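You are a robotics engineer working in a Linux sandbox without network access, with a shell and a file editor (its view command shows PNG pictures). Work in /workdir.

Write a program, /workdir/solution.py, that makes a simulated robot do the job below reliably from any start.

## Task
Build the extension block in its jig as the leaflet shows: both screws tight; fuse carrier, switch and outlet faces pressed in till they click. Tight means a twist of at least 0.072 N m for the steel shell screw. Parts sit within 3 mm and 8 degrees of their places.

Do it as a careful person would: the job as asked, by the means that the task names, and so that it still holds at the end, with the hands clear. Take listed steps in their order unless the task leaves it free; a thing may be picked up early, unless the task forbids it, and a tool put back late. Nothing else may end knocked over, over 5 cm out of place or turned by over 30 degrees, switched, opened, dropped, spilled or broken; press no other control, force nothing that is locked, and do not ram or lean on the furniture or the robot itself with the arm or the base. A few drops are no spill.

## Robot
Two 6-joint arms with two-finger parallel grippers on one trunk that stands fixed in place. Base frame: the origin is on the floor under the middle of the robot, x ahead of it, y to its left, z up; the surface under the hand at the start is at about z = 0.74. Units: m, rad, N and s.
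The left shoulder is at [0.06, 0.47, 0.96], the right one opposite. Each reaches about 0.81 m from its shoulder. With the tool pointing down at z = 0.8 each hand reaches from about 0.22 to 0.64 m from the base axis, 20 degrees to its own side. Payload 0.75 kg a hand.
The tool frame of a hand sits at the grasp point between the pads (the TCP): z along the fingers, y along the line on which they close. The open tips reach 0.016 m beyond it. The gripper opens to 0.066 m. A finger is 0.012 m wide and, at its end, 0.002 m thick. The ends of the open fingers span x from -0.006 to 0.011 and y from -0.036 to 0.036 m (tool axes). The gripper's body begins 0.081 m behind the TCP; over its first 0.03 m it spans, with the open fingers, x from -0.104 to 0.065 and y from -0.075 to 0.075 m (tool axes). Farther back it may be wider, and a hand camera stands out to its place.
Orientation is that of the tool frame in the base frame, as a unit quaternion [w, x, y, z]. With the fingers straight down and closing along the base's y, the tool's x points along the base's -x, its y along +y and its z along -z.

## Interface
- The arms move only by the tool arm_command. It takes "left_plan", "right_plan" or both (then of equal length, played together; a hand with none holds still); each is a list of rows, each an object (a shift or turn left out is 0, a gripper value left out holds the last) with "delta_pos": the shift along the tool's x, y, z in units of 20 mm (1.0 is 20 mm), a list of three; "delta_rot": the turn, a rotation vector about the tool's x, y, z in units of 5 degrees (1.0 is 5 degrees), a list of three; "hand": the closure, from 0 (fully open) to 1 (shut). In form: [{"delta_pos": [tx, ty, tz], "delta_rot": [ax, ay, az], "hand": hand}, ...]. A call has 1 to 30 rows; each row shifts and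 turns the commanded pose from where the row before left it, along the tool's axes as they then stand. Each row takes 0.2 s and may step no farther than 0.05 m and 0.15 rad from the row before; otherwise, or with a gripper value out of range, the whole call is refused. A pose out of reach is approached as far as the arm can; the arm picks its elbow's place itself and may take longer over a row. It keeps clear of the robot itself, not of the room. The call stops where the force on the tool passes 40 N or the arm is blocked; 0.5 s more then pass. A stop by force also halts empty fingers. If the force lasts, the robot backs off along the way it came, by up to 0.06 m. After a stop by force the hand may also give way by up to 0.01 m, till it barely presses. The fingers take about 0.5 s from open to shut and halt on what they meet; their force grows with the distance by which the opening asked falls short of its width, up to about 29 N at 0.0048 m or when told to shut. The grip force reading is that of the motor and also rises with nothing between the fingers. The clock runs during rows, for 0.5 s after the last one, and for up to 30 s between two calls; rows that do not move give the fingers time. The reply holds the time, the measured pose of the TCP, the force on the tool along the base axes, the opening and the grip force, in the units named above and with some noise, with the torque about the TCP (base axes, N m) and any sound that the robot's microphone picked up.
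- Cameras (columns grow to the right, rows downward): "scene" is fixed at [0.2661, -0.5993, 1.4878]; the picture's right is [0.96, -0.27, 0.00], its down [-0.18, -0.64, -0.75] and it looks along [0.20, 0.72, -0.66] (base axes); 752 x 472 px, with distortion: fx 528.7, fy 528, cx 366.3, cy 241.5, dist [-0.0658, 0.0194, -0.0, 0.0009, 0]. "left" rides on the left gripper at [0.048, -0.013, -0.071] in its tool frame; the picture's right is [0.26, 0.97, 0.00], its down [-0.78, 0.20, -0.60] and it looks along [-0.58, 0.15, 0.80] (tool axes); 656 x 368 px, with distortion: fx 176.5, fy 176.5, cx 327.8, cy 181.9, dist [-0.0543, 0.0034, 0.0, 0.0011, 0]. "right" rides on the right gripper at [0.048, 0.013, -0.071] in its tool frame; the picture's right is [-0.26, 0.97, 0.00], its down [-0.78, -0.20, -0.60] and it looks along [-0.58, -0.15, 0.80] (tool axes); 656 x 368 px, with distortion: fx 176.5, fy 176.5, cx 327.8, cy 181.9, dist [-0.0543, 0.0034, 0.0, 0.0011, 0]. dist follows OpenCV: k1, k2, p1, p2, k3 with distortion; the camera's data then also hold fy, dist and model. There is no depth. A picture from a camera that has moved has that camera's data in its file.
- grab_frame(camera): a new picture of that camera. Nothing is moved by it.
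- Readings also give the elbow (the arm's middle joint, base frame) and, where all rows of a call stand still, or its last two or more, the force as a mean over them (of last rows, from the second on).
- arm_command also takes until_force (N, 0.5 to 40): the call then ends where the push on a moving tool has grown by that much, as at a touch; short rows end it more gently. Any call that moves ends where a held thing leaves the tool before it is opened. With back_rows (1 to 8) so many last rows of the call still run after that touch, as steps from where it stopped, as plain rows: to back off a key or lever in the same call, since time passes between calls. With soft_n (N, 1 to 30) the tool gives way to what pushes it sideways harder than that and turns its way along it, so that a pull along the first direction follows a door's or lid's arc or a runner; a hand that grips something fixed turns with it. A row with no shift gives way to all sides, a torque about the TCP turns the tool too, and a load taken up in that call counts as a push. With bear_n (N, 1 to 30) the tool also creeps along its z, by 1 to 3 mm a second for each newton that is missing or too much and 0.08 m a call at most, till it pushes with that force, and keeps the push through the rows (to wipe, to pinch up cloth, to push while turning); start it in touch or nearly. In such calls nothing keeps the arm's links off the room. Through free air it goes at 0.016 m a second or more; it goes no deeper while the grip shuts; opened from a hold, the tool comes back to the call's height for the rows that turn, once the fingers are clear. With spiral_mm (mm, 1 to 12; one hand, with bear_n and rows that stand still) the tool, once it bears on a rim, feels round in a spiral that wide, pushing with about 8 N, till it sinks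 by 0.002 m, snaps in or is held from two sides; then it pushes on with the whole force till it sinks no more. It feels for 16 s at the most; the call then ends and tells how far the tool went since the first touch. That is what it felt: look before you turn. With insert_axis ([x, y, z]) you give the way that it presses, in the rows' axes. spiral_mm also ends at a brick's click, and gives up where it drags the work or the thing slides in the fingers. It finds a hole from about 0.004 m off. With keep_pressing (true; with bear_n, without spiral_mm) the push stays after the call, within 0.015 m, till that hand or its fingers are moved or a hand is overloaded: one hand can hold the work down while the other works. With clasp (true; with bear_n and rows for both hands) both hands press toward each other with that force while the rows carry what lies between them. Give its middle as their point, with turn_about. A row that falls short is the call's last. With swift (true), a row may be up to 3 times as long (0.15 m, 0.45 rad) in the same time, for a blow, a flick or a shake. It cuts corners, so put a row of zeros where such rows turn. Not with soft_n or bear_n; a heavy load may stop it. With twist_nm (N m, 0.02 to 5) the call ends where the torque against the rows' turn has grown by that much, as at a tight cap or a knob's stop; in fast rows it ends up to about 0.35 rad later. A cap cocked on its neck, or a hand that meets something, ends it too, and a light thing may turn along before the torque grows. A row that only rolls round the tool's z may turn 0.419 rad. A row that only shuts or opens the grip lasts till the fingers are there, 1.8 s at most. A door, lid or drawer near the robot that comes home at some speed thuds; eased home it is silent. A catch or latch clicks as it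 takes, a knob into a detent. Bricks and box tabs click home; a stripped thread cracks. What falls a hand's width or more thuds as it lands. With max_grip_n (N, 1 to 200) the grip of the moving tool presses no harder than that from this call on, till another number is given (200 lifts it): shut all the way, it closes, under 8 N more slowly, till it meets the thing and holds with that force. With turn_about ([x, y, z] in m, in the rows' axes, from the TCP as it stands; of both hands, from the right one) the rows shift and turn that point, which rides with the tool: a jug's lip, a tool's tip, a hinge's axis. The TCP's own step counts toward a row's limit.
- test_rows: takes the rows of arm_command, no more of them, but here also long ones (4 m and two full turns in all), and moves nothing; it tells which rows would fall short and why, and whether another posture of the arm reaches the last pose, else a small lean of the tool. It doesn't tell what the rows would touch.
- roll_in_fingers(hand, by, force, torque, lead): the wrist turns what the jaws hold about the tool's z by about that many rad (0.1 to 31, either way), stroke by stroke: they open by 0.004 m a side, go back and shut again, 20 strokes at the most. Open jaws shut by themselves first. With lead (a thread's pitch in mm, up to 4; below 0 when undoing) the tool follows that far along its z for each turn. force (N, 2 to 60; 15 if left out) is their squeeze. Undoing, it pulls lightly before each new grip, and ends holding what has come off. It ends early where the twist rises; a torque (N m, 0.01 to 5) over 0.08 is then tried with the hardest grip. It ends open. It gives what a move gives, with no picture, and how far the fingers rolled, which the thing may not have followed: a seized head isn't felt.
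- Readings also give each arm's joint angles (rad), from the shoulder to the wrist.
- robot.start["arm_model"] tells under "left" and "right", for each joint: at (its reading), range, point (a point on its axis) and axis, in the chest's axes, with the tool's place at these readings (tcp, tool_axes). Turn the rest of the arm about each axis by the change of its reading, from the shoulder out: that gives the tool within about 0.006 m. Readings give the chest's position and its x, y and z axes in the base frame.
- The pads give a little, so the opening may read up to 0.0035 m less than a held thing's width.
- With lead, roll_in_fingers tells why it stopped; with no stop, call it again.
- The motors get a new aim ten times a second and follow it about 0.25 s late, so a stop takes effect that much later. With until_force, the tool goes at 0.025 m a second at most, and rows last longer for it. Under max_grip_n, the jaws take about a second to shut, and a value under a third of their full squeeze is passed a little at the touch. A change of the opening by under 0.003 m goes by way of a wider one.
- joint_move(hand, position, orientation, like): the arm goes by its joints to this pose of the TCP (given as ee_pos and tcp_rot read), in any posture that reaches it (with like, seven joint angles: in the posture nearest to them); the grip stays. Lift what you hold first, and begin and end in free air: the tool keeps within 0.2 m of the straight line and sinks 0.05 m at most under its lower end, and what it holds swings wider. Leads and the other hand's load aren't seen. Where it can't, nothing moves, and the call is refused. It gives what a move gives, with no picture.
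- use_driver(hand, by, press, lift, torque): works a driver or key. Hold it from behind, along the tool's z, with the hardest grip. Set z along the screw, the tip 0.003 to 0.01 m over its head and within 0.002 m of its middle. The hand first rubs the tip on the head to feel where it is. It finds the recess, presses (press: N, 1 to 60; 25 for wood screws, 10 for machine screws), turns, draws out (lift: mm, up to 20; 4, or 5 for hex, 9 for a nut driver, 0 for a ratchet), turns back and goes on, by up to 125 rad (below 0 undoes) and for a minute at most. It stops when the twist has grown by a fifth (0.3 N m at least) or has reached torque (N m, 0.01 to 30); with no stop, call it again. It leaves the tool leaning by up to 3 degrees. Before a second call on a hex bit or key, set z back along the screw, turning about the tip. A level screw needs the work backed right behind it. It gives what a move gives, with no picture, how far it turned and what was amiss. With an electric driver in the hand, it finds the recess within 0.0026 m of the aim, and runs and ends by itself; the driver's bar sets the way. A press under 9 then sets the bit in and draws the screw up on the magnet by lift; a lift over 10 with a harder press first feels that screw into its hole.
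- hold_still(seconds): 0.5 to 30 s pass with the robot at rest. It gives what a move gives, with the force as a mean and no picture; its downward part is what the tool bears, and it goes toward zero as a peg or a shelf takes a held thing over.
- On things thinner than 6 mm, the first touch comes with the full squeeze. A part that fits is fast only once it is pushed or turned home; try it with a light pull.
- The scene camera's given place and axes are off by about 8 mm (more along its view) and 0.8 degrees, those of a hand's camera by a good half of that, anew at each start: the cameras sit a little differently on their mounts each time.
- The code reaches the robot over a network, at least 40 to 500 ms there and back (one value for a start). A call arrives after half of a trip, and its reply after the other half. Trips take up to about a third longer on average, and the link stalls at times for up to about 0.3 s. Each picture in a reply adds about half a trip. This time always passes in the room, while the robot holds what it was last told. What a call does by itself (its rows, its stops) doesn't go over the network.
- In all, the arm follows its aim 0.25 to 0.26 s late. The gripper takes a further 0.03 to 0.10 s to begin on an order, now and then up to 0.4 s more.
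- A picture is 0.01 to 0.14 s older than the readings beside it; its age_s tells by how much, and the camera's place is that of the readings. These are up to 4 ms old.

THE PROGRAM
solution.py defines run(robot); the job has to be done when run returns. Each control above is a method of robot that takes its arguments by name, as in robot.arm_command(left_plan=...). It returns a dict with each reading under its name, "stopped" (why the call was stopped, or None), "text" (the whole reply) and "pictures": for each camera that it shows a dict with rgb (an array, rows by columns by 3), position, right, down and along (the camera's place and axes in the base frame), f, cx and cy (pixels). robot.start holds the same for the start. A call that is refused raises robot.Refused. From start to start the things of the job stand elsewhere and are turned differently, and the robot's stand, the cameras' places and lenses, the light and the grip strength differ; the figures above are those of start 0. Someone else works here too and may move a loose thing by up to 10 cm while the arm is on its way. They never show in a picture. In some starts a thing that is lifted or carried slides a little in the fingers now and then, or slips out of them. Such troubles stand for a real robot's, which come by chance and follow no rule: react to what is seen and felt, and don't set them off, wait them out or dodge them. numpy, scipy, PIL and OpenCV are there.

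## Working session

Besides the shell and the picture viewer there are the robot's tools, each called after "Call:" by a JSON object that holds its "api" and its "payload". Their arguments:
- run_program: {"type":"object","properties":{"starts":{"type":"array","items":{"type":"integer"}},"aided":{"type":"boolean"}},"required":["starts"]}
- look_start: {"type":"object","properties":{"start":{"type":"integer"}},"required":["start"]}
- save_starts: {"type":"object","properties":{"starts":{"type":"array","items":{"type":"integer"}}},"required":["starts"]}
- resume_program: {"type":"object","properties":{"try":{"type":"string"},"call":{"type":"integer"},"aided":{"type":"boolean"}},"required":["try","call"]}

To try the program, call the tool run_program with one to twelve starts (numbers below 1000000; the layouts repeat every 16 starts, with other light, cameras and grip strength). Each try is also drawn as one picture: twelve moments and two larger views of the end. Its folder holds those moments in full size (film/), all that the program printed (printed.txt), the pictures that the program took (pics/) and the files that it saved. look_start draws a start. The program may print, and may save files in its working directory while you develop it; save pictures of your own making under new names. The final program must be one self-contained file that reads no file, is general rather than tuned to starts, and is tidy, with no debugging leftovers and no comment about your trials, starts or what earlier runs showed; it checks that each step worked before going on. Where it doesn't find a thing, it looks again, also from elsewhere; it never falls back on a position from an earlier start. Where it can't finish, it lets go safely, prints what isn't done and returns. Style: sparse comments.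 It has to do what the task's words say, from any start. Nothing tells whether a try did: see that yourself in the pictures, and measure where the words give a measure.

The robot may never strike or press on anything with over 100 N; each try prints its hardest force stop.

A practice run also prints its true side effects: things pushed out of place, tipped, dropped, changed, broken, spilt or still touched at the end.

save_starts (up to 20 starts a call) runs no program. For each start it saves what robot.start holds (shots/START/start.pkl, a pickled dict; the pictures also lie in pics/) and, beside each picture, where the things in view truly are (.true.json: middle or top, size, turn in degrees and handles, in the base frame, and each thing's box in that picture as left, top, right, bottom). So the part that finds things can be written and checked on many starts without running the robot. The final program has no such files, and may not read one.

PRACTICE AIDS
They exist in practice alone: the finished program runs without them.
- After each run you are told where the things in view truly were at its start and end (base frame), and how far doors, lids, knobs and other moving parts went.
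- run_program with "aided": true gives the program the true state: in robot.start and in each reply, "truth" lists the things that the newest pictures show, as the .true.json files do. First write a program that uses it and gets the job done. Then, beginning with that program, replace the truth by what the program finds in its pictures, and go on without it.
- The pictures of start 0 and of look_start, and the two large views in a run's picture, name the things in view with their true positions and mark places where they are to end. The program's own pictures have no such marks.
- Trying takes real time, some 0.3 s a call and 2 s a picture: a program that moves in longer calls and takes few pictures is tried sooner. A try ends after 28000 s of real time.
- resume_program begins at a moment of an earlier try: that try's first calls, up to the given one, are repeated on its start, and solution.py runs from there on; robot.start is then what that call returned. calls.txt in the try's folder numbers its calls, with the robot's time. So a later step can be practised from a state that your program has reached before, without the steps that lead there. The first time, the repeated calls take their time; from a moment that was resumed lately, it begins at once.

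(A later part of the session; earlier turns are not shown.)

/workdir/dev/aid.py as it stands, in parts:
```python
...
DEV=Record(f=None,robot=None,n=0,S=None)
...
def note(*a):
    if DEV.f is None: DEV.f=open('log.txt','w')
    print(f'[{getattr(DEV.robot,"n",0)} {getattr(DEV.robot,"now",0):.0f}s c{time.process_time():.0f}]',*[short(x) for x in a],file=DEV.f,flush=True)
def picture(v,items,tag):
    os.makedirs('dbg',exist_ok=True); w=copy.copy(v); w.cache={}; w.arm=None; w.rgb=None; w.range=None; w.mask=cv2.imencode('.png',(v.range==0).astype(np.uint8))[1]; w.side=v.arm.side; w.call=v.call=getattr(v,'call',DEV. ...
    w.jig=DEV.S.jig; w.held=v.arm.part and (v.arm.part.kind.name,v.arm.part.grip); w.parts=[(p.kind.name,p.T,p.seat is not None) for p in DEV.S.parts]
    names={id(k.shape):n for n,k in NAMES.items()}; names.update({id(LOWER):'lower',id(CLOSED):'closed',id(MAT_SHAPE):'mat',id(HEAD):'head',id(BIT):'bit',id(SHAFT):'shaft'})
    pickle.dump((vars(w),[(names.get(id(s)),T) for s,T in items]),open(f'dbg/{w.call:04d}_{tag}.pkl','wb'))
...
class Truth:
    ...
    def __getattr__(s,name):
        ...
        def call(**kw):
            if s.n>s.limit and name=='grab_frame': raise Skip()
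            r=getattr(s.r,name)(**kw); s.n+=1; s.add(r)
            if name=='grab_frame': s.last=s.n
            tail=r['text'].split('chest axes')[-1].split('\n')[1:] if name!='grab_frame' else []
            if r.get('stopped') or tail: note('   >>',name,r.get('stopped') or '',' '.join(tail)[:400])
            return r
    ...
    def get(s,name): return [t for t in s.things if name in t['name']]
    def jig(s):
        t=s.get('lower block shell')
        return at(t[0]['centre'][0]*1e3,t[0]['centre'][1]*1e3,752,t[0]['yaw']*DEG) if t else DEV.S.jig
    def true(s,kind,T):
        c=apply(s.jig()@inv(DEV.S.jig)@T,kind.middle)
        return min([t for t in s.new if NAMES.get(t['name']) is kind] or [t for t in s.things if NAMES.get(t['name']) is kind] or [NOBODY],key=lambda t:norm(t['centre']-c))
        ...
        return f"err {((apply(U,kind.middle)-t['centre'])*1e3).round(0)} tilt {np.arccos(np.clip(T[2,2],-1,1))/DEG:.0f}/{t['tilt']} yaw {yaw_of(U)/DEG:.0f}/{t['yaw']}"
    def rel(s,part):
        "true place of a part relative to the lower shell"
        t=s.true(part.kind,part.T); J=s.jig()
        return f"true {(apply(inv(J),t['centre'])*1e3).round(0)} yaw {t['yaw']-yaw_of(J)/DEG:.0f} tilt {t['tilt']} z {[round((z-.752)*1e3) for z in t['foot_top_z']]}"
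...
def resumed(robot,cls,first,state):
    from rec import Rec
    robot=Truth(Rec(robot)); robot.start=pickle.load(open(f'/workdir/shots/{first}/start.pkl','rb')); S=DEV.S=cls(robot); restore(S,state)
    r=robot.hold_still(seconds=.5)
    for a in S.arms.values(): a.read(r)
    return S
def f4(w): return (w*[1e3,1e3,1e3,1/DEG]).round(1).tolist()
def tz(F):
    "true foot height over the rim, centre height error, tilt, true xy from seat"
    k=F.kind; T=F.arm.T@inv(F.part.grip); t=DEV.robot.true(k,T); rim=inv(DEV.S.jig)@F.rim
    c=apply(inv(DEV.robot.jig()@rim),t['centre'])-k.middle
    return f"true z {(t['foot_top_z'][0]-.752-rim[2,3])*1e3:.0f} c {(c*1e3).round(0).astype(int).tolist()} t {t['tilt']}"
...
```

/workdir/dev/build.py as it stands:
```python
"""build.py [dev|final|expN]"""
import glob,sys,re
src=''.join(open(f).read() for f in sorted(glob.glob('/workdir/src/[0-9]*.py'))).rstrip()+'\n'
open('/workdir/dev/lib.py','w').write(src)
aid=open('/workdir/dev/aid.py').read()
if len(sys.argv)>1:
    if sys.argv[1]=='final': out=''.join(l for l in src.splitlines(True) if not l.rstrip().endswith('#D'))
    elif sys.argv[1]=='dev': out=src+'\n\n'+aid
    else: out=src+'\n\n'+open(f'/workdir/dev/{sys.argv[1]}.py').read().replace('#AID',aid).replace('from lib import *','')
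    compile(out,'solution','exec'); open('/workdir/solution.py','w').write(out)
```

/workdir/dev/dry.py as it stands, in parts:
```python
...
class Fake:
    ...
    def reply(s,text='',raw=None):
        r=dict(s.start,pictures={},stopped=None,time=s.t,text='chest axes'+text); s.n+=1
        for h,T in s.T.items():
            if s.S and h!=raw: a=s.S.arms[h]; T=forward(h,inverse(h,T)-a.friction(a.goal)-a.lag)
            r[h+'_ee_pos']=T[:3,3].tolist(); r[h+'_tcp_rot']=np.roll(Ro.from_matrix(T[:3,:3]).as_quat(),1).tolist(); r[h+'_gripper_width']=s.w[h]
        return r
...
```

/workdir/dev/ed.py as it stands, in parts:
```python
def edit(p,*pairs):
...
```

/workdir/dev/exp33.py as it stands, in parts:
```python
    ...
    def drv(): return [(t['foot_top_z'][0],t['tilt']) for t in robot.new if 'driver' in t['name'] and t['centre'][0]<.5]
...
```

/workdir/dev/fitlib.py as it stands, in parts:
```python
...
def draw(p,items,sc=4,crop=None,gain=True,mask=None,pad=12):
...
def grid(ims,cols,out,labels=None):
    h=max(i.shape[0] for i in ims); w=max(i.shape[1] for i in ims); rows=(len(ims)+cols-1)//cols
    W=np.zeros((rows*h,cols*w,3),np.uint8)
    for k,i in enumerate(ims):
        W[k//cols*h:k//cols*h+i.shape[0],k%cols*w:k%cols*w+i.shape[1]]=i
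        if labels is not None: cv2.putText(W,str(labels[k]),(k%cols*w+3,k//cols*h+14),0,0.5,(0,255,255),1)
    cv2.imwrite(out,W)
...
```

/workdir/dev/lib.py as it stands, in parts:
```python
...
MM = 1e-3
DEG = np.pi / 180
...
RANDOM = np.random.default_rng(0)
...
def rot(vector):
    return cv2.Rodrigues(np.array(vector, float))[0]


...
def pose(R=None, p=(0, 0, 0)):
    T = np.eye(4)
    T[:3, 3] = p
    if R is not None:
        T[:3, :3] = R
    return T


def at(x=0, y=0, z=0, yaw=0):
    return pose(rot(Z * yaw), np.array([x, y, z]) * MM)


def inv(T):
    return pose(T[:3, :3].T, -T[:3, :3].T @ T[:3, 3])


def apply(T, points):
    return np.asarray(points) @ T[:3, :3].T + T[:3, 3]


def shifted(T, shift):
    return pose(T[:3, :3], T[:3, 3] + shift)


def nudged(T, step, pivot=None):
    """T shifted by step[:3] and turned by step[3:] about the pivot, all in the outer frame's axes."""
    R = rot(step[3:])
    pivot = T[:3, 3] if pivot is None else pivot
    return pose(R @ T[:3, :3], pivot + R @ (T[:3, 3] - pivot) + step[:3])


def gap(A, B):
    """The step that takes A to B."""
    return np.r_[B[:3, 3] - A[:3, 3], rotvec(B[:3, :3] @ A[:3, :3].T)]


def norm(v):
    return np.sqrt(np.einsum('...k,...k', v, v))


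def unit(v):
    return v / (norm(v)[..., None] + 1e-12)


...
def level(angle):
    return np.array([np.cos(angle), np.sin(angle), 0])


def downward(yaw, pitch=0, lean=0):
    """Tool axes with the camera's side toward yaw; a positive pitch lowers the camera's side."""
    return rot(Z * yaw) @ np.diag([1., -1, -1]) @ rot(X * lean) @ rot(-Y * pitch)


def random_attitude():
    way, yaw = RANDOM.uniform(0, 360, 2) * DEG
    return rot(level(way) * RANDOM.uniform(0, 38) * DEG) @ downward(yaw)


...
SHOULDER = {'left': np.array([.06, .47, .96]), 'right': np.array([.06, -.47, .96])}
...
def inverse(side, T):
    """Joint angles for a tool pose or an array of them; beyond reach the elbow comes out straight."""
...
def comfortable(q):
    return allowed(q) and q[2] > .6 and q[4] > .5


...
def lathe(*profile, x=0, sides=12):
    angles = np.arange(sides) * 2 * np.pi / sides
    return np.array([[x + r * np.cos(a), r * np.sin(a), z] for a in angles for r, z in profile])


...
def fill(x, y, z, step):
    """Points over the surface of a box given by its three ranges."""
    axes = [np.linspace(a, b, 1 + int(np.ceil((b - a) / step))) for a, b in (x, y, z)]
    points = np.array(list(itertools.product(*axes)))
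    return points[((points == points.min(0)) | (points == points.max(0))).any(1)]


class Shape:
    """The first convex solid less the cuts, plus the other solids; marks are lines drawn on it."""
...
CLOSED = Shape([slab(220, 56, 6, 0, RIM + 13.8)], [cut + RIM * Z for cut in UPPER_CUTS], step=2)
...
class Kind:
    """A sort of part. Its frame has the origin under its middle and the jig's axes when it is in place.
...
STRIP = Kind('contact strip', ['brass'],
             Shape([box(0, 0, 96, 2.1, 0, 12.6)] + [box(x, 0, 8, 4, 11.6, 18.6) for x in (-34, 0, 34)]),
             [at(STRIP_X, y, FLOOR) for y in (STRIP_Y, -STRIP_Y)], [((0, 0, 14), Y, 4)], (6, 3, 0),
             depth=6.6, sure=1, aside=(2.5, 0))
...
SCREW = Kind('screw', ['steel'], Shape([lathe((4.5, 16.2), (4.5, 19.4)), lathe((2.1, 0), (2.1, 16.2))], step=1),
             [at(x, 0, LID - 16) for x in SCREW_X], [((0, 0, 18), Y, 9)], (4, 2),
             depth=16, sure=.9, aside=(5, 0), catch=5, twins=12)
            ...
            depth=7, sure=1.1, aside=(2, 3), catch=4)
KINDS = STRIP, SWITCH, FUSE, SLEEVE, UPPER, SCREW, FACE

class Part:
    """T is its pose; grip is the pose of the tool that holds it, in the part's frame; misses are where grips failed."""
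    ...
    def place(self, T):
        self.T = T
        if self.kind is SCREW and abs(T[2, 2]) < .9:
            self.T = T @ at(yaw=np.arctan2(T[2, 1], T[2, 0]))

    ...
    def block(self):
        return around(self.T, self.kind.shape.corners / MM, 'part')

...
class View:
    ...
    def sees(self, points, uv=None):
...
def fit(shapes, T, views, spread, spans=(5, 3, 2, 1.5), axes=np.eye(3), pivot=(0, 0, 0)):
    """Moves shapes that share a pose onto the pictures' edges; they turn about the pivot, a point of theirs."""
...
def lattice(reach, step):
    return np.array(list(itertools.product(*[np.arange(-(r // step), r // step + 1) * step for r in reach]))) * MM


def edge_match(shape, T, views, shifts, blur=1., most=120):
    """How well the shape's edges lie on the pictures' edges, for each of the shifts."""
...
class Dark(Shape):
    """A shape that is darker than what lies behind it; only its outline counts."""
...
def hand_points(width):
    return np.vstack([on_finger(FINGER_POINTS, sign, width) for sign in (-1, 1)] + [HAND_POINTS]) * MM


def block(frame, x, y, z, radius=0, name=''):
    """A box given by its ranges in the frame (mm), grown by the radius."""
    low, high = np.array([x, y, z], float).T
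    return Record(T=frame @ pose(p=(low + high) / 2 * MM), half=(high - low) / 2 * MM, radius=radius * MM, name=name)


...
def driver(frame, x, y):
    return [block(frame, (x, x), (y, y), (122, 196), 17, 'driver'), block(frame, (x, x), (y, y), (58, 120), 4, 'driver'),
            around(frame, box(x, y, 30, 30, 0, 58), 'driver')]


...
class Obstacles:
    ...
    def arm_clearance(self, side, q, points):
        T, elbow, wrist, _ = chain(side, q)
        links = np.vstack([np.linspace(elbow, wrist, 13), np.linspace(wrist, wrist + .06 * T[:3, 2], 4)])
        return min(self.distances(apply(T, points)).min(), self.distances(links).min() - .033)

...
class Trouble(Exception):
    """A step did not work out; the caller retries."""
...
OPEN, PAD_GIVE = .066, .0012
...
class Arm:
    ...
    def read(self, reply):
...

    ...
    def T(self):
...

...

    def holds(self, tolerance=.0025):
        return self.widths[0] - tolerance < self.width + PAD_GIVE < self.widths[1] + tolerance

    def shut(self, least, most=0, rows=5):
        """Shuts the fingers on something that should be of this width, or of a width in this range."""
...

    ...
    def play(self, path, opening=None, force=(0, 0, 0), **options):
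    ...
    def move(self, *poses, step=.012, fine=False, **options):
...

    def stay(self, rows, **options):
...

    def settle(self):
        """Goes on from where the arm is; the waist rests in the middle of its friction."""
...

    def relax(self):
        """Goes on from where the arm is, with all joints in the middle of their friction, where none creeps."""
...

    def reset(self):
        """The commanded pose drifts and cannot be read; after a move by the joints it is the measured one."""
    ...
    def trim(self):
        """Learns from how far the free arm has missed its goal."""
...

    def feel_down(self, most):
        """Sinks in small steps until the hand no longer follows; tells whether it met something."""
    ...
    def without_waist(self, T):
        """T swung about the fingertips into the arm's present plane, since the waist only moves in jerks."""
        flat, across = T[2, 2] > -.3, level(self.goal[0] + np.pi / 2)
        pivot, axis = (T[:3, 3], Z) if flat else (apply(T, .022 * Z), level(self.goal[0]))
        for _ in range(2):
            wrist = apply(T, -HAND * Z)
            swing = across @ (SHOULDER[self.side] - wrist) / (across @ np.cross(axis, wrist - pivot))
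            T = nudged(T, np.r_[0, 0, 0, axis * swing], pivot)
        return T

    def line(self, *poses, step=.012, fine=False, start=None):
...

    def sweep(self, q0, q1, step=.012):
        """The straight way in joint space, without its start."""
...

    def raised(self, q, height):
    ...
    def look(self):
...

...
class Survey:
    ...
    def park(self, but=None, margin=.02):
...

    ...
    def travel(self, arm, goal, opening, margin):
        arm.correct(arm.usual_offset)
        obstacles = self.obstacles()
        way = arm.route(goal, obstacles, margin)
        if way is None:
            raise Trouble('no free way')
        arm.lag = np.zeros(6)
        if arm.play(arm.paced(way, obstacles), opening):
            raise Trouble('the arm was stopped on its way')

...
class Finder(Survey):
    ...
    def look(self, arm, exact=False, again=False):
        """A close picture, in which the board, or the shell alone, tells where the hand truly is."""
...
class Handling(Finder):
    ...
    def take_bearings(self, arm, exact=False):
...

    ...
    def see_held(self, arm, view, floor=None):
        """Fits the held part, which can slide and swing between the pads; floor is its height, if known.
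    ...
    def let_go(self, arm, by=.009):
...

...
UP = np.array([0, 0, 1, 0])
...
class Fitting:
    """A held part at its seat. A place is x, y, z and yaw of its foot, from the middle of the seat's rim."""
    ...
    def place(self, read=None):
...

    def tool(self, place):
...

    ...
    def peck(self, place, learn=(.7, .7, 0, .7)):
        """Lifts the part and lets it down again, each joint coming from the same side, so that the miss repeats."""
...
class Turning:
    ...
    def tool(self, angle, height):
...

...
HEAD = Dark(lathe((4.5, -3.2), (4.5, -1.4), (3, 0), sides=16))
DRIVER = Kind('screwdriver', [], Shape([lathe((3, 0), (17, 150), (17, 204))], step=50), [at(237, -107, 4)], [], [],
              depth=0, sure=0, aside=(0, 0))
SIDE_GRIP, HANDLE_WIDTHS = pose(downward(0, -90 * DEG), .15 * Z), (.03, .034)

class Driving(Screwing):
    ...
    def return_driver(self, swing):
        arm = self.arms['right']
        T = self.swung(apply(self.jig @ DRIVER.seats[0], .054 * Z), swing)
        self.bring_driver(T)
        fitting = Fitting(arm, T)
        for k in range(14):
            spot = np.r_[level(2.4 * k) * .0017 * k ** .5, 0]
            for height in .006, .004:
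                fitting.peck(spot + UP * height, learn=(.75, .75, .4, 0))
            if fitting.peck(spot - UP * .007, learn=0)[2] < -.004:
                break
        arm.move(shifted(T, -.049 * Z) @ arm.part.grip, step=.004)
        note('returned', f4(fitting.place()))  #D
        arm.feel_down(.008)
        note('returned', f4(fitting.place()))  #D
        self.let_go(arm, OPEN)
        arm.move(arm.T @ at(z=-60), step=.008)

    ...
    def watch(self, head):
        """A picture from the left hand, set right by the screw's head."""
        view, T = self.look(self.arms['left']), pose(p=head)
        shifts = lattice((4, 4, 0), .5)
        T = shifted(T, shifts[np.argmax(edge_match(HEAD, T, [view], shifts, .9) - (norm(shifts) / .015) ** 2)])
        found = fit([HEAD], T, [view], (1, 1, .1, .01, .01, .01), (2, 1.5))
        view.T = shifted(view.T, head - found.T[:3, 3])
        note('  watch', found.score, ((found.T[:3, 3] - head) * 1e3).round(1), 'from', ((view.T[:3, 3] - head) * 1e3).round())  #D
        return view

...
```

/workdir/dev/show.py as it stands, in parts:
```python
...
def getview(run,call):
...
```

View /workdir/v/a.png

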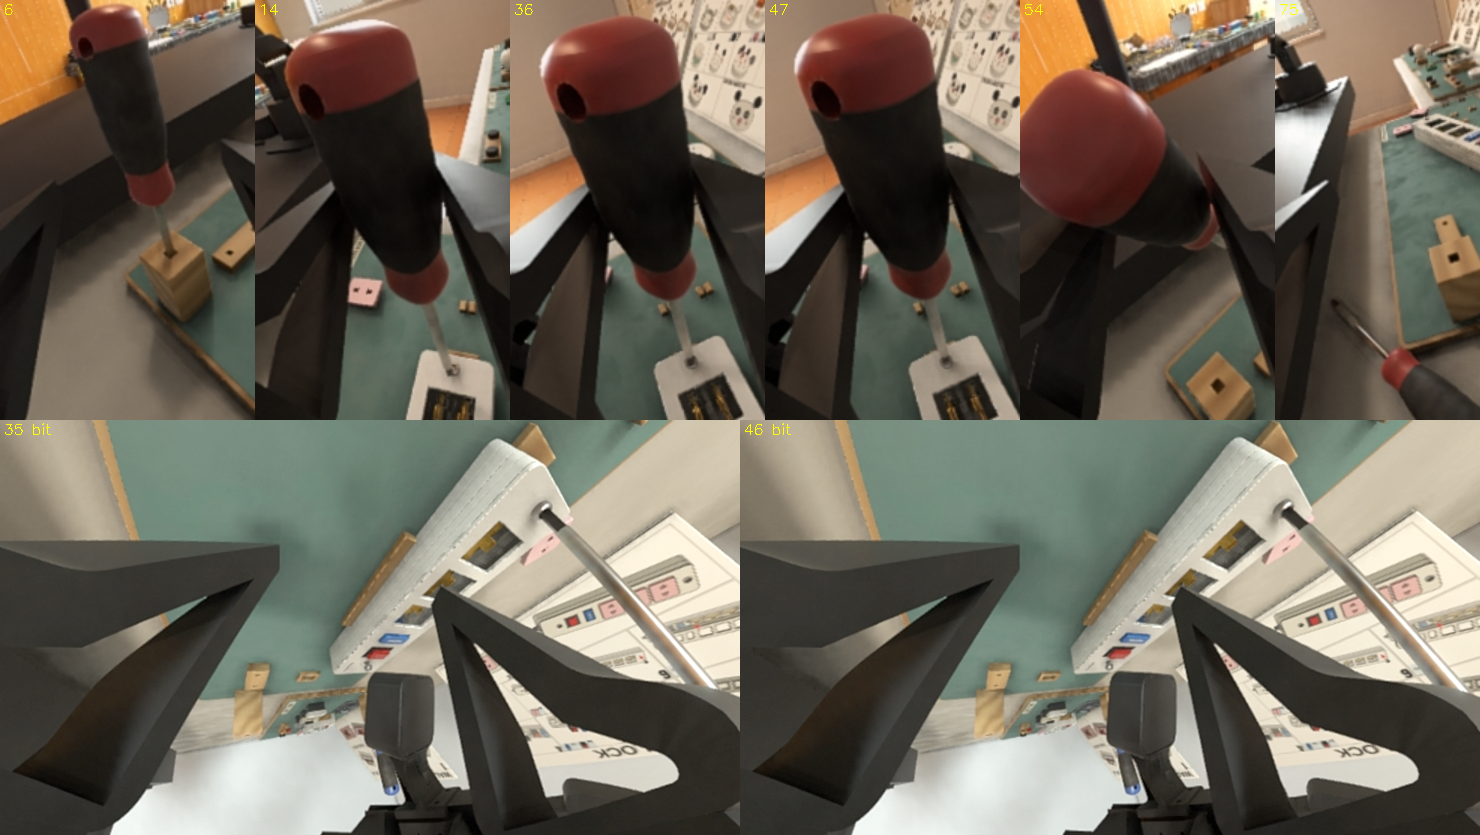

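```bash
cd /workdir/dev; PYTHONPATH=. python3 - <<'E'
from ed import edit
edit('15_parts.py',("KINDS = STRIP",'''DRIVER = Kind('screwdriver', ['black', 'red'],
              Shape([lathe((10, 119), (14, 134), (15.7, 152), (16.2, 180), (15, 196), (10, 203), sides=16),
                     lathe((7, 99), (10.3, 104), (10, 119)), lathe((.8, 0), (2.4, 2.5), (3, 8), (3, 99), sides=8)], step=3),
              [at(237, -107, 4)], [], [], depth=0, sure=1, aside=(0, 0))
KINDS = STRIP'''))
edit('40_arm.py',(("        flat, across = T[2, 2] > -.3","        for _ in range(2):\n            wrist"),'''        pivot = apply(T, inv(self.part.grip)[:3, 3] if self.has(DRIVER) else .022 * Z)
        axis, across = Z if T[2, 2] > -.3 else level(self.goal[0]), level(self.goal[0] + np.pi / 2)
'''),("    def holds(self, tol",'''    def has(self, kind):
        return self.part is not None and self.part.kind is kind

    def holds(self, tol'''))
edit('87_driver.py',(("DRIVER = Kind","SIDE_GRIP"),""))
E
python3 build.py; cat > z5.py <<'E'
from show import *
import lib
lib.note=lambda *a:None; lib.picture=lambda *a:None; lib.DEV=Record(robot=Record(err=lambda *a:''))
ims=[];lab=[]
G=pose(downward(0,-90*DEG),.15*Z)
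for run,c in ('023_start23',17),('023_start23',24),('025_start23',14),('025_start23',99),('026_start23',14),('026_start23',54):
    v,_=getview(run,c); S=Record(shell=lambda:CLOSED,jig=v.jig); part=Part(DRIVER,np.eye(4)); part.grip=G; arm=Record(part=part); t=time.time()
    for k in range(5 if c==54 else 2):
        f=Handling.see_held(S,arm,v); part.grip=inv(f.T)@v.tool; print(run,c,inv(part.grip)[:3,3]*1e3,f.score,f.worth,time.time()-t)
    ims.append(draw(v,[(DRIVER.shape,f.T)],size=440,crop=[235,50,390,330],flip=False)); lab.append(c)
grid(ims,6,labels=lab)
E
python3 z5.py
```

```text
Traceback (most recent call last):
  File "/workdir/dev/z5.py", line 9, in <module>
    f=Handling.see_held(S,arm,v); part.grip=inv(f.T)@v.tool; print(run,c,inv(part.grip)[:3,3]*1e3,f.score,f.worth,time.time()-t)
  File "/workdir/dev/lib.py", line 1794, in see_held
    found.worth = found.score + agreement(kind, found.T, [view])[0] - costs[k]
                                ~~~~~~~~~^^^^^^^^^^^^^^^^^^^^^^^
  File "/workdir/dev/lib.py", line 1306, in agreement
    values = sample(chance(view, colours), uv, cv2.INTER_LINEAR)[0] / 255
                    ~~~~~~^^^^^^^^^^^^^^^
  File "/workdir/dev/lib.py", line 1234, in chance
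    tint = tints(view)
  File "/workdir/dev/lib.py", line 1217, in tints
    if view.arm.mat_colour is None:
       ^^^^^^^^^^^^^^^^^^^
AttributeError: 'NoneType' object has no attribute 'mat_colour'
```

View /workdir/v/a.png

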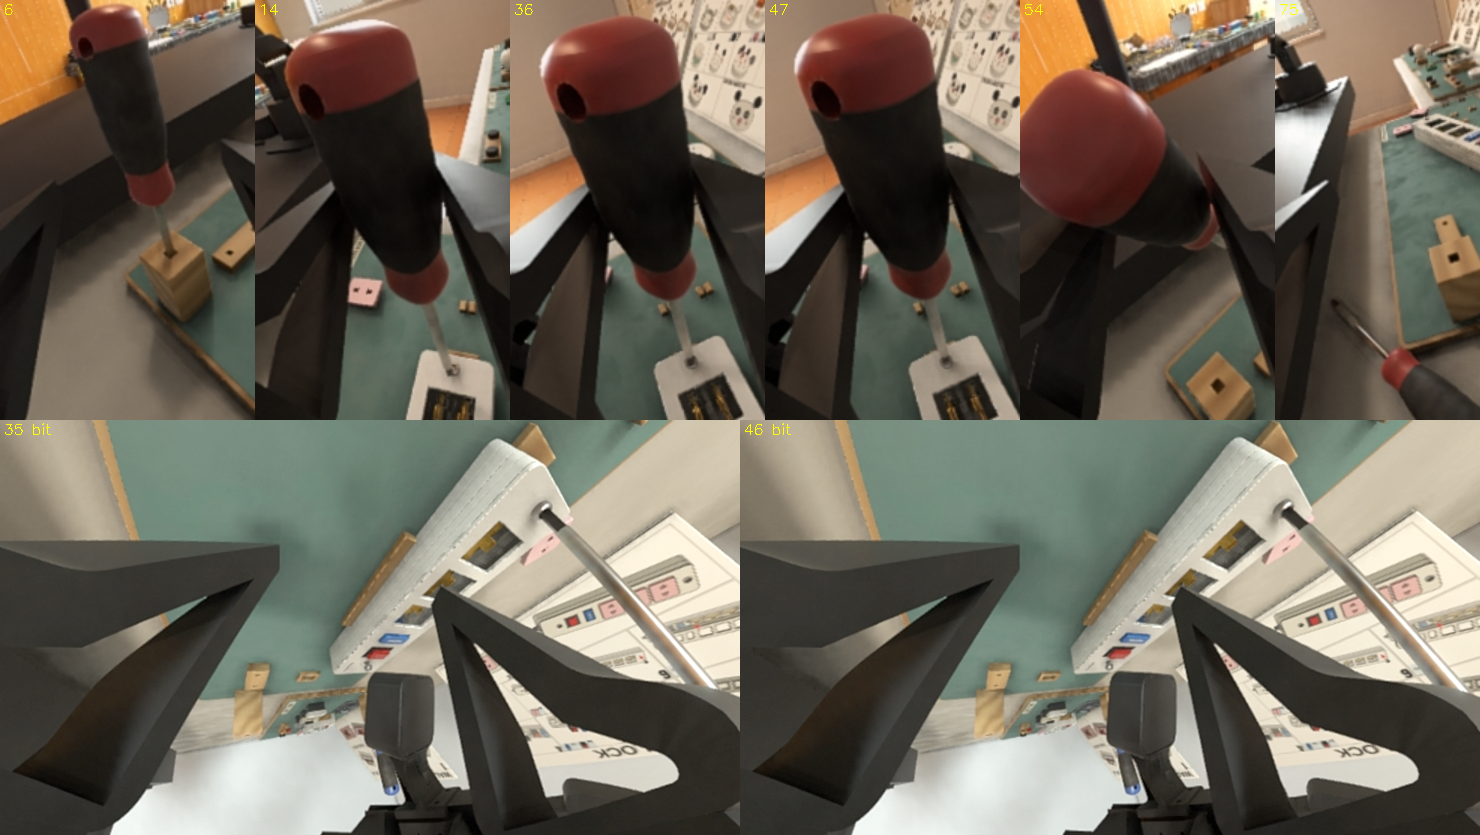

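```bash
cd /workdir/dev; sed -i 's/v,_=getview(run,c); S=/v,_=getview(run,c); v.arm=Record(mat_colour=None); S=/' z5.py; python3 z5.py
```

```text
023_start23 17 [-149.487    0.388   -8.242] 0.30219664673725055 0.9975651161198525 0.17494869232177734
023_start23 17 [-150.119    0.441   -7.733] 0.30957358782670147 1.0487674763347778 0.3072681427001953
023_start23 24 [-149.567    0.331   -9.435] 0.3322764821342826 1.0499706739367571 0.2031702995300293
023_start23 24 [-147.962    0.696  -11.521] 0.3244054387379042 1.0835948134787021 0.34367966651916504
025_start23 14 [-149.807   -0.727   -4.884] 0.3291594864732444 1.0880760510872558 0.17539644241333008
025_start23 14 [-149.818   -0.951   -4.776] 0.3280403170684648 1.0997378135567357 0.3260002136230469
025_start23 99 [-149.348   -0.537   -9.964] 0.3332475749167643 1.0527764583671766 0.1859431266784668
025_start23 99 [-149.251   -0.371  -11.629] 0.35217314047662357 1.108678035407717 0.3196573257446289
026_start23 14 [-147.162   -1.211   -7.132] 0.28757984836987804 0.9840008956047249 0.1627190113067627
026_start23 14 [-147.181   -2.218   -6.491] 0.31510980710880576 1.036782489057399 0.30260300636291504
026_start23 54 [-150.009    0.099   -0.093] 0.05769543503302153 0.6167241429281332 0.17753815650939941
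026_start23 54 [-149.982    0.189   -0.252] 0.05777181288110909 0.6162651563201987 0.3185751438140869
026_start23 54 [-150.024    0.609    3.815] 0.06120344610105681 0.61477433000255 0.4680297374725342
026_start23 54 [-151.542    0.675    4.693] 0.07574162070343833 0.6247772491636665 0.6121246814727783
026_start23 54 [-152.892    0.359    7.117] 0.08464636228171385 0.6454495883782078 0.7633512020111084
```

View /workdir/v/a.png

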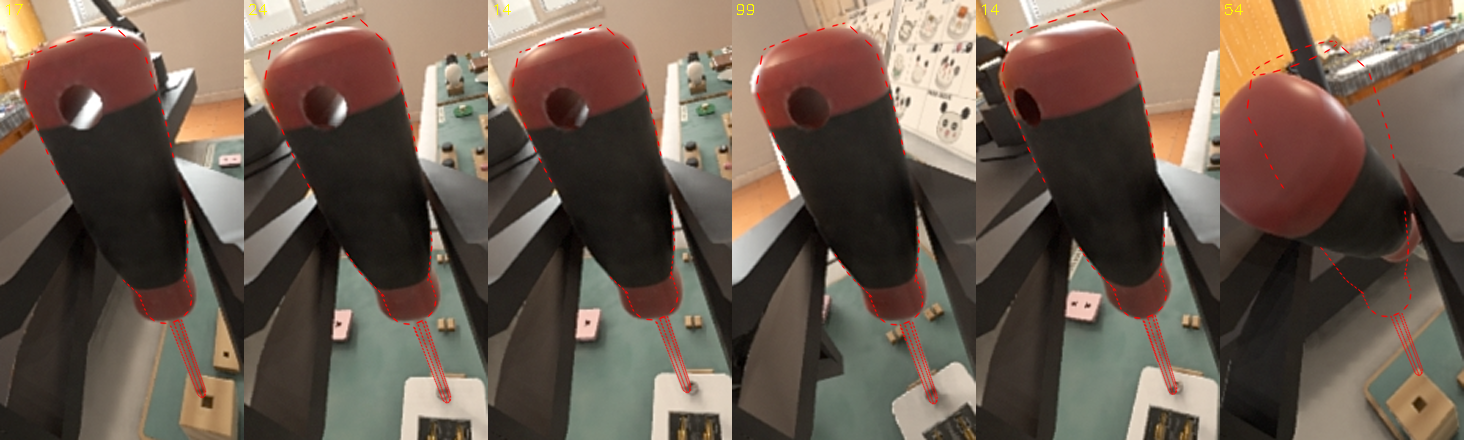

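```bash
cd /workdir/dev; cat > ../src/87_driver.py <<'E'
# ---------------------------------------------------------------- the last turn, with the screwdriver

BIT = Dark(lathe((.8, 0), (2.4, 2.5), (3, 8), (3, 14), sides=16))
SHAFT = Shape([lathe((3, 13), (3, 60), sides=16)])
HEAD = Dark(lathe((4.5, -3.2), (4.5, -1.4), (3, 0), sides=16))
ROLL, STAND_DEPTH, HANDLE_WIDTHS = 2.6, .054, (.03, .034)
FINAL_TWIST = .12

# Only the right hand reaches the stand. From behind it reaches the right screw, from the side the left one too.
END_HOLD = Record(grip=pose(downward(0), .165 * Z), at_stand=np.pi, at_screw=np.pi + ROLL)
SIDE_HOLD = Record(grip=pose(downward(0, -90 * DEG), .146 * Z), at_stand=70 * DEG, at_screw=33 * DEG)
TOP_GRIP = pose(downward(0), .187 * Z)


def bearing(point, origin):
    return np.arctan2(point[1] - origin[1], point[0] - origin[0])


def aimed(T, tip, point):
    """The pose nearest to T that has its origin at the tip and its z axis through the point."""
    return pose(rot(np.cross(T[:3, 2], unit(point - tip))) @ T[:3, :3], tip)


class Driving(Screwing):
    def __init__(self, robot):
        super().__init__(robot)
        self.left, self.right = self.arms['left'], self.arms['right']
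        self.driver, self.hold = Part(DRIVER, None), END_HOLD

    def obstacles(self, without=None, sunk=0):
        obstacles, T = super().obstacles(without, sunk), self.right.T
        if not self.right.has(DRIVER):
            return obstacles
        return Obstacles(obstacles.blocks + driver(self.held_pose(), 0, 0)[:2]
                         + [block(T, (-28, 14), (-36, 36), (-84, 0)), block(T, (-104, 60), (-70, 70), (-300, -76))])

    def held_pose(self):
        return self.right.T @ inv(self.driver.grip)

    def tip_is_at(self, tip):
        self.driver.grip = inv(aimed(self.held_pose(), tip, self.right.T[:3, 3])) @ self.right.T

    def standing(self, tip, swing):
        """The driver's pose, swung out of the right arm's plane and leaning as far as the reach asks."""
        for lean in np.arange(0, 4.5, .5) * DEG:
            T = pose(rot(Z * bearing(tip, SHOULDER['right'])) @ rot(-Y * lean) @ rot(Z * swing), tip)
            if inverse('right', shifted(T, .012 * Z) @ self.hold.grip)[2] > .66:
                break
        return T

    def close_in(self, arm, start, T):
        """Brings the open fingers around the driver's handle and shuts them."""
        self.travel(arm, inverse(arm.side, start), OPEN, .015)
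        self.take_bearings(arm)
        for share in .4, .8, 1:
            arm.trim()
            arm.move(nudged(start, gap(start, T) * share), step=.005)
        arm.settle()
        arm.shut(*HANDLE_WIDTHS)
        note('driver', arm.side, arm.width * 1e3, (gap(T, arm.T) * 1e3).round(1), DEV.robot.drv())  #D
        if not arm.holds():
            arm.stay(4, opening=OPEN)
            arm.move(start, step=.006)
            raise Trouble('the fingers did not get around the screwdriver')

    def take_driver(self, hold):
        self.hold = hold
        T = self.standing((self.jig @ DRIVER.seats[0])[:3, 3], hold.at_stand) @ hold.grip
        self.park(self.right)
        self.close_in(self.right, T @ at(z=-70), T)
        self.driver.grip, self.right.part = hold.grip, self.driver
        self.right.move(shifted(self.right.T, Z * (STAND_DEPTH + .02)), step=.006)

    def bring_driver(self, T):
        """Takes the driver up, across and down to a little above the pose."""
        arm, grip = self.right, self.driver.grip
        arm.settle()
        path = arm.line(self.held_pose() @ at(z=10) @ grip, step=.003, fine=True)
        up, over = (arm.raised(q, self.jig[2, 3] + .08 + grip[2, 3]) for q in (path[-1], inverse(arm.side, T @ grip)))
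        if arm.play([*path, *arm.sweep(path[-1], up, .008), up, *arm.sweep(up, over, .02)]):
            raise Trouble('the arm was stopped on its way')
        arm.reset()
        arm.move(T @ at(z=18) @ grip, step=.005)
        self.look(arm)
        arm.trim()
        arm.move(T @ at(z=10) @ grip, step=.003)

    def watch_post(self, head, side):
        """The nearest free place on that side from which the left camera has a low view of the screw and the bit."""
        arm, obstacles = self.left, self.obstacles()
        view, points = arm.view(), head + fill((-12, 12), (-12, 12), (-4, 36), 50) * MM
        for distance in np.linspace(.09, .18, 2000):
            R = random_attitude()
            eye = head + distance * unit(level(side + RANDOM.normal() * .08) + Z * RANDOM.uniform(.55, .85))
            T = pose(R, eye - R @ arm.mount[:3, 3])
            q, view.T = inverse(arm.side, T), T @ arm.mount
            if (unit(head - eye) @ view.T[:3, 2] > .65 and comfortable(q) and view.sees(points).all()
                    and obstacles.arm_clearance(arm.side, q, hand_points(OPEN)) > .02):
                return q

    def watch(self, head):
        """A picture from the left hand, set right by the screw's head."""
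        view, T = self.look(self.left), pose(p=head)
        shifts = lattice((4, 4, 0), .5)
        T = shifted(T, shifts[np.argmax(edge_match(HEAD, T, [view], shifts, .9) - (norm(shifts) / .015) ** 2)])
        found = fit([HEAD], T, [view], (1, 1, .1, .01, .01, .01), (2, 1.5))
        view.T = shifted(view.T, head - found.T[:3, 3])
        note('  watch', found.score, ((found.T[:3, 3] - head) * 1e3).round(1), 'from', ((view.T[:3, 3] - head) * 1e3).round())  #D
        return view

    def find_bit(self, head):
        """Looks at the bit from three sides and takes note of how the driver sits in the right hand."""
        views = []
        for side in bearing(SHOULDER['left'], head) + np.array([45, 0, -45]) * DEG:
            q = self.watch_post(head, side)
            if q is not None:
                self.travel(self.left, q, OPEN, .017)
                views.append(self.watch(head))
        for reach in (12, 12, 5), (3, 3, 2):
            T, shifts = self.held_pose(), lattice(reach, reach[0] / 10)
            match = sum(edge_match(shape, T, views, shifts, 1.) for shape in (BIT, SHAFT)) - (norm(shifts) / .06) ** 2
            found = fit([BIT, SHAFT], shifted(T, shifts[match.argmax()]), views, (1, 1, 1, .5, .5, .01), (2, 1.5))
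            self.tip_is_at(found.T[:3, 3])
        note(' tip', found.score, ((found.T[:3, 3] - head) * 1e3).round(1), 'local', (inv(self.driver.grip)[:3, 3] * 1e3).round(1))  #D
        [picture(view, [(HEAD, pose(p=head)), (BIT, found.T), (SHAFT, found.T)], 'bit') for view in views]  #D

    def set_bit(self, T):
        """Sets the bit into the screw's recess, from a hover right above its middle."""
        fitting = Fitting(self.right, T)
        fitting.peck(UP * .005, learn=(.75, .75, .4, 0))
        for _ in range(6):
            here = fitting.peck(UP * .0025, learn=(.6, .6, .3, 0))
            if norm(here[:2]) < .0007:
                break
        self.right.move(fitting.tool(-UP * .003), step=.0015, fine=True)
        note('set', f4(fitting.place()), DEV.robot.drv())  #D

    def twist(self, arm, T):
        """Presses on the driver and rolls it, step by step, until the wrist feels the final twist."""
        grip, twists = inv(T) @ arm.T, []
        for angle in np.arange(.15, 2 * ROLL, .15):
            arm.move(T @ at(z=-1, yaw=-angle) @ grip, force=-4 * Z, fine=True)
            twists.append(arm.reply[arm.side + '_torque'][2])
            note('  twist', round(angle / DEG), twists[-1], 'lag', round((inverse(arm.side, arm.aim) - inverse(arm.side, arm.read_pose))[5] * 1e3), ((inv(T) @ arm.T @ inv(grip))[:3, 3] * 1e3).round(1), arm.width * 1e3, DEV.robot.true(SCREW, T)['yaw'], DEV.robot.drv())  #D
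            if twists[-1] - twists[0] > FINAL_TWIST:
                break
        arm.move(T @ at(z=-1, yaw=.08 - angle) @ grip, fine=True)

    def twist_with_left(self, head):
        """The left hand takes the driver's top and turns it, while the right one's fingers stand guard."""
        left, right = self.left, self.right
        right.relax()
        right.stay(1)
        T = aimed(pose(rot(Z * (bearing(head, SHOULDER['left']) + np.pi + ROLL))), head - .0015 * Z, right.T[:3, 3])
        start = min((T @ TOP_GRIP @ at(x, 0, -8) for x in (-45, 45)), key=lambda U: norm(U[:3, 3] - SHOULDER['left']))
        self.close_in(left, start, T @ TOP_GRIP)
        right.stay(3, opening=right.width + .012)
        self.driver.grip, left.part = inv(T) @ left.T, self.driver
        self.twist(left, T)
        right.shut(*HANDLE_WIDTHS)
        self.driver.grip, left.part = self.hold.grip, None
        self.tip_is_at(head - .003 * Z)
        left.relax()
        left.stay(4, opening=OPEN)

    def return_driver(self):
        arm = self.right
        T = self.standing(apply(self.jig @ DRIVER.seats[0], STAND_DEPTH * Z), self.hold.at_stand)
        self.park(arm)
        self.bring_driver(T)
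        fitting = Fitting(arm, T)
        for k in range(14):
            spot = np.r_[level(2.4 * k) * .0017 * k ** .5, 0]
            for height in .006, .004:
                fitting.peck(spot + UP * height, learn=(.75, .75, .4, 0))
            if fitting.peck(spot - UP * .007, learn=0)[2] < -.004:
                break
        arm.move(T @ at(z=-49) @ arm.part.grip, step=.004)
        note('returned', f4(fitting.place()), DEV.robot.drv())  #D
        arm.feel_down(.008)
        note('returned', f4(fitting.place()), DEV.robot.drv())  #D
        self.let_go(arm, OPEN)
        arm.move(arm.T @ at(z=-70), step=.008)
        note('returned', DEV.robot.drv())  #D

    def drive(self, screw):
        head = apply(screw.T, .0192 * Z)
        self.take_driver(END_HOLD if screw.seat[0, 3] > 0 else SIDE_HOLD)
        T = self.standing(head, self.hold.at_screw)
        self.bring_driver(T)
        self.find_bit(head)
        self.set_bit(T)
        if self.hold is END_HOLD:
            self.twist(self.right, aimed(self.held_pose(), head - .0015 * Z, self.right.T[:3, 3]))
        else:
            self.twist_with_left(head)
        self.return_driver()


E
python3 - <<'E'
s=open('/workdir/dev/aid.py').read()
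s=s.replace("    def rel(s,part):","    def drv(s): return ' '.join(f\"drv {(apply(inv(s.jig()),t['centre'])[:2]*1e3).round()} z{(t['foot_top_z'][0]-.752)*1e3:.0f} t{90-t['tilt']}\" for t in s.new if 'driver' in t['name'] and t['centre'][0]<.5)\n    def rel(s,part):")
s=s.replace("    k=F.kind; T=","    if F.kind is DRIVER: return DEV.robot.drv()\n    k=F.kind; T=")
s=s.replace("if r.get('stopped') or tail:","tail+=[l[:130] for l in r['text'].split('\\n') if 'out of reach' in l]\n            if r.get('stopped') or tail:")
open('/workdir/dev/aid.py','w').write(s)
E
cat > exp34.py <<'E'
from lib import *
#AID
FINAL_TWIST=.6
def run(robot):
    S=resumed(robot,Driving,7,'/workdir/runs/021_start23/state/610.pkl'); robot=DEV.robot
    for seat in SCREW.seats[::-1]:
        S.drive([p for p in S.parts if p.seat is seat][0])
E
python3 build.py exp34
```

```text
(no output)
```

Call:
{"api": "resume_program", "payload": {"try": "021_start23", "call": 610, "aided": true}}

```text
start 23: the program ran to its end; ended at 1704 s after 166 calls; force stops 0; side effects: none; picture: runs/027_start23/film.png
truly, at the start (base frame, m): grey cord sleeve middle [0.616, -0.078, 0.762], turned -133.0 degrees; upper block shell middle [0.396, -0.011, 0.759], turned -124.0 degrees; brass contact strip middle [0.59, 0.2, 0.761], turned -90.0 degrees; brass contact strip middle [0.55, 0.2, 0.761], turned -90.0 degrees; blue fuse carrier middle [0.484, -0.251, 0.767], turned -168.0 degrees; black mains switch middle [0.413, -0.149, 0.768], turned -116.0 degrees; steel shell screw middle [0.354, -0.221, 0.75], turned 153.0 degrees; steel shell screw middle [0.474, -0.167, 0.762], turned -99.0 degrees; pink outlet face middle [0.469, 0.232, 0.758], turned 57.0 degrees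; pink outlet face middle [0.636, 0.272, 0.752], turned -74.0 degrees; pink outlet face middle [0.618, 0.089, 0.758], turned -119.0 degrees; cross screwdriver middle [0.444, -0.242, 0.858], turned 92.0 degrees; extension block work board middle [0.505, -0.005, 0.775], turned -90.0 degrees; cross screwdriver middle [0.574, -0.339, 0.858], turned 92.0 degrees; lower block shell middle [0.55, -0.005, 0.765], turned -90.0 degrees; white socket module middle [0.45, -0.37, 0.765], turned -90.0 degrees
truly, at the end (base frame, m): grey cord sleeve middle [0.415, -0.111, 0.765], turned -90.0 degrees; upper block shell middle [0.414, -0.004, 0.775], turned -90.0 degrees; brass contact strip middle [0.405, 0.034, 0.764], turned 90.0 degrees; brass contact strip middle [0.423, 0.033, 0.764], turned 90.0 degrees; blue fuse carrier middle [0.414, -0.033, 0.77], turned 90.0 degrees; black mains switch middle [0.415, -0.061, 0.771], turned -90.0 degrees; steel shell screw middle [0.415, -0.084, 0.78], turned -115.0 degrees; pink outlet face middle [0.348, 0.231, 0.758], turned 57.0 degrees; pink outlet face middle [0.299, 0.158, 0.758], turned 91.0 degrees; pink outlet face middle [0.493, 0.088, 0.757], turned -119.0 degrees; cross screwdriver middle [0.317, -0.246, 0.858], turned -32.0 degrees; white socket module middle [0.45, -0.37, 0.765], turned -90.0 degrees; cross screwdriver middle [0.574, -0.339, 0.858], turned 92.0 degrees; grey module frame middle [0.567, -0.445, 0.758], turned -90.0 degrees; extension block work board middle [0.37, -0.004, 0.775], turned -89.0 degrees; lower block shell middle [0.414, -0.005, 0.765], turned -90.0 degrees
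```

```bash
cd /workdir; cut -c1-150 runs/027_start23/log.txt | grep -v ' look \| watch ' | sed 's/ miss \[[^]]*\] [-0-9.]*//; s/ [0-9]*s c[0-9]*\]/]/; s/  */ /g; s/drv \[[^]]*\]//'
```

```text
[10] driver right 31.4 [ 0.8 -1. -1. -1.5 -3.7 -5.1]  z4 t2
[23] tip 0.5 [-1.3 2.2 12.9] local [ -0.7 -4.1 161. ]
[26] peck [0.0, 0.0, 5.0, 0.0] -> [1.3, 1.7, 8.1, 0.1]  z44 t4
[27] peck [0.0, 0.0, 2.5, 0.0] -> [1.2, -0.2, 2.7, 0.0]  z38 t4
[28] peck [0.0, 0.0, 2.5, 0.0] -> [-1.7, 0.5, 0.6, -0.0]  z36 t4
[29] peck [0.0, 0.0, 2.5, 0.0] -> [0.8, -0.8, 2.8, 0.1]  z38 t3
[30] peck [0.0, 0.0, 2.5, 0.0] -> [0.1, -1.6, 4.1, -0.2]  z40 t3
[31] peck [0.0, 0.0, 2.5, 0.0] -> [-0.9, 0.8, 3.8, -0.1]  z39 t3
[32] peck [0.0, 0.0, 2.5, 0.0] -> [0.7, 1.0, 3.5, 0.2]  z39 t3
[33] set [1.6, 1.2, 2.6, 0.1]  z38 t3
[34] twist 9 0.11 lag 10 [-0.3 -0.1 -0. ] 31.6 10.0  z38 t3
[35] twist 17 0.07 lag 5 [-0.4 0.1 -0.1] 31.6 2.0  z38 t3
[36] twist 26 0.12 lag 4 [-0.1 -0.2 -0.1] 31.6 -7.0  z38 t3
[37] twist 34 0.07 lag 7 [ 0.2 -0.3 -0.1] 31.5 -15.0  z38 t3
[38] twist 43 0.1 lag 10 [ 0.1 -0.8 -0.1] 31.5 -23.0  z38 t3
[39] twist 52 0.11 lag 8 [ 0.1 -0.8 -0.1] 31.5 -32.0  z38 t3
[40] twist 60 0.12 lag 10 [ 0. -0.7 -0.3] 31.5 -40.0  z38 t3
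[41] twist 69 0.13 lag 10 [-0.4 -1.1 -0.3] 31.5 -48.0  z38 t3
[42] twist 77 0.08 lag 8 [-0.1 -1. -0. ] 31.5 -57.0  z38 t2
[43] twist 86 0.08 lag 11 [-0.2 -1. -0.1] 31.5 -65.0  z38 t2
[44] twist 95 0.05 lag 8 [-0.5 -0.1 -0.3] 31.5 -73.0  z38 t2
[45] twist 103 0.09 lag 8 [-0.5 0.9 -0.4] 31.5 -82.0  z38 t1
[46] twist 112 0.07 lag 12 [-0.6 2.1 -0.4] 31.5 -90.0  z38 t1
[47] twist 120 0.15 lag 11 [-0. 1.7 -0.4] 31.5 -98.0  z38 t1
[48] twist 129 0.07 lag 8 [-0.6 0.5 -0.4] 31.5 -106.0  z38 t1
[49] twist 138 0.11 lag 5 [-0.2 0.9 -0.4] 31.5 -114.0  z38 t1
[50] twist 146 0.11 lag 5 [-1.6 1. -1.1] 31.5 -115.0  z37 t1
[51] twist 155 0.09 lag 10 [-2.9 -0.4 -5.3] 31.5 -115.0  z33 t0
[52] twist 163 0.09 lag 5 [-3. -1.3 -5.2] 31.5 -115.0  z33 t0
[53] twist 172 0.05 lag 9 [-3.7 -1.4 -5.4] 31.5 -115.0  z33 t0
[54] twist 180 0.08 lag 6 [-2.4 -0.5 -6.3] 31.5 -115.0  z32 t0
[55] twist 189 0.08 lag 6 [-2.3 -0.6 -7.2] 31.5 -115.0  z32 t1
[56] twist 198 0.06 lag 8 [-2.5 -0.3 -7.7] 31.5 -115.0  z31 t1
[57] twist 206 0.08 lag 12 [-3.4 -0.6 -8. ] 31.0 -115.0  z31 t1
[58] twist 215 0.05 lag 11 [-2.5 -0.9 -7.5] 31.0 -115.0  z31 t1
[59] twist 223 0.07 lag 9 [-2.9 -1.9 -7.3] 31.0 -115.0  z31 t1
[60] twist 232 0.09 lag 9 [-3. -1. -7.3] 31.0 -115.0  z31 t1
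[61] twist 241 0.11 lag 9 [-3.3 -0.8 -7.1] 31.0 -115.0  z31 t2
[62] twist 249 0.08 lag 12 [-2.6 -0.9 -7.2] 31.0 -115.0  z31 t2
[63] twist 258 0.09 lag 8 [-2.5 -1.3 -7.8] 31.0 -115.0  z31 t2
[64] twist 266 0.06 lag 8 [-3. -0.9 -7.6] 31.0 -115.0  z31 t2
[65] twist 275 0.07 lag 7 [-2.3 -0.8 -7. ] 31.0 -115.0  z31 t2
[66] twist 284 0.09 lag 12 [-3.7 -1.5 -6.7] 31.0 -115.0  z31 t2
[67] twist 292 0.1 lag 9 [-3.5 -0.8 -3.6] 31.0 -115.0  z35 t2
[75] peck [0.0, 0.0, 6.0, 0.0] -> [-0.3, -0.7, 5.6, -0.0]  z62 t2
[76] peck [0.0, 0.0, 4.0, 0.0] -> [0.6, 0.4, 3.3, 0.1]  z59 t2
[77] peck [0.0, 0.0, -7.0, 0.0] -> [-9.0, -2.2, 1.3, 0.1]  z57 t1
[78] peck [-1.3, 1.1, 6.0, 0.0] -> [-1.7, 1.6, 6.8, 0.1]  z63 t2
[79] peck [-1.3, 1.1, 4.0, 0.0] -> [-1.8, 1.5, 2.9, 0.1]  z59 t2
[80] peck [-1.3, 1.1, -7.0, 0.0] -> [-3.0, 3.1, -6.9, 0.1]  z49 t2
[81] returned [-1.7, 3.6, -48.4, -0.2]  z8 t2
[85] felt [-2.6 -1.7 0. -0.2]
[85] returned [-4.5, 3.1, -52.8, -0.3]  z3 t2
[88] returned  z3 t2
[97] driver right 29.0 [-0.1 0.4 0.1 1.1 -0.7 -9.2]  z3 t2
[111] tip 0.51 [-1.8 -4.9 7.7] local [-146.1 -0.8 -3.8]
[112] peck [0.0, 0.0, 5.0, 0.0] -> [-0.5, 2.4, 2.5, 0.3]  z35 t4
[113] peck [0.0, 0.0, 2.5, 0.0] -> [0.0, 0.1, 1.2, -0.0]  z34 t4
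[114] set [1.0, -0.3, -1.4, 0.2]  z31 t4
[124] driver left 32.7 [-0.4 -0.8 1. -1.4 1.9 2.9]  z31 t4
[126] twist 9 0.05 lag 4 [ 2. -0.1 -0.4] 32.7 138.0  z31 t4
[127] twist 17 0.04 lag 8 [ 3.6 -0.5 -0.4] 32.7 138.0  z31 t5
[128] twist 26 0.08 lag 10 [ 4.6 -1.2 -0.6] 32.6 138.0  z31 t5
[129] twist 34 0.08 lag 9 [ 5.2 -2.2 -0.8] 32.6 138.0  z31 t5
[130] twist 43 0.08 lag 3 [ 4.1 -2.6 -1.3] 32.6 139.0  z30 t5
[131] twist 52 0.23 lag 9 [ 2. -1.7 -1.4] 32.6 136.0  z30 t5
[132] twist 60 0.27 lag 10 [ 0.4 0.1 -1.3] 32.6 127.0  z30 t5
[133] twist 69 0.34 lag 10 [ 0.7 0.9 -1.4] 32.6 119.0  z30 t5
[134] twist 77 0.42 lag 19 [ 0.5 1.1 -1.4] 32.6 111.0  z30 t5
[135] twist 86 0.42 lag 17 [-0.2 1.1 -1. ] 32.7 103.0  z30 t5
[136] twist 95 0.36 lag 14 [-1.6 0.7 -1.1] 31.9 100.0  z30 t6
[137] twist 103 0.58 lag 20 [-0.3 1.7 -1.1] 31.3 96.0  z30 t6
[138] twist 112 0.63 lag 25 [-0.6 0.8 -1. ] 31.3 88.0  z30 t6
[139] twist 120 0.64 lag 24 [-0.5 1.2 -1. ] 31.3 81.0  z30 t6
[140] twist 129 0.77 lag 30 [-0.9 0.9 -0.8] 31.3 73.0  z30 t6
[150] peck [0.0, 0.0, 6.0, 0.0] -> [-0.9, -0.3, 4.8, 0.8]  z63 t4
[151] peck [0.0, 0.0, 4.0, 0.0] -> [-0.6, -1.9, 4.3, -0.1]  z63 t4
[152] peck [0.0, 0.0, -7.0, 0.0] -> [2.0, -0.4, -1.8, -0.1]  z57 t4
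[153] peck [-1.3, 1.1, 6.0, 0.0] -> [-1.0, 2.6, 5.7, 1.8]  z64 t4
[154] peck [-1.3, 1.1, 4.0, 0.0] -> [-1.1, 0.8, 3.9, 1.6]  z63 t4
[155] peck [-1.3, 1.1, -7.0, 0.0] -> [-0.9, 0.4, -6.3, 1.8]  z52 t4
[156] returned [-0.5, -0.4, -45.6, 0.0]  z13 t4
[163] returned [-1.5, -2.0, -55.9, -0.1]  z3 t4
[166] returned  z3 t4
```

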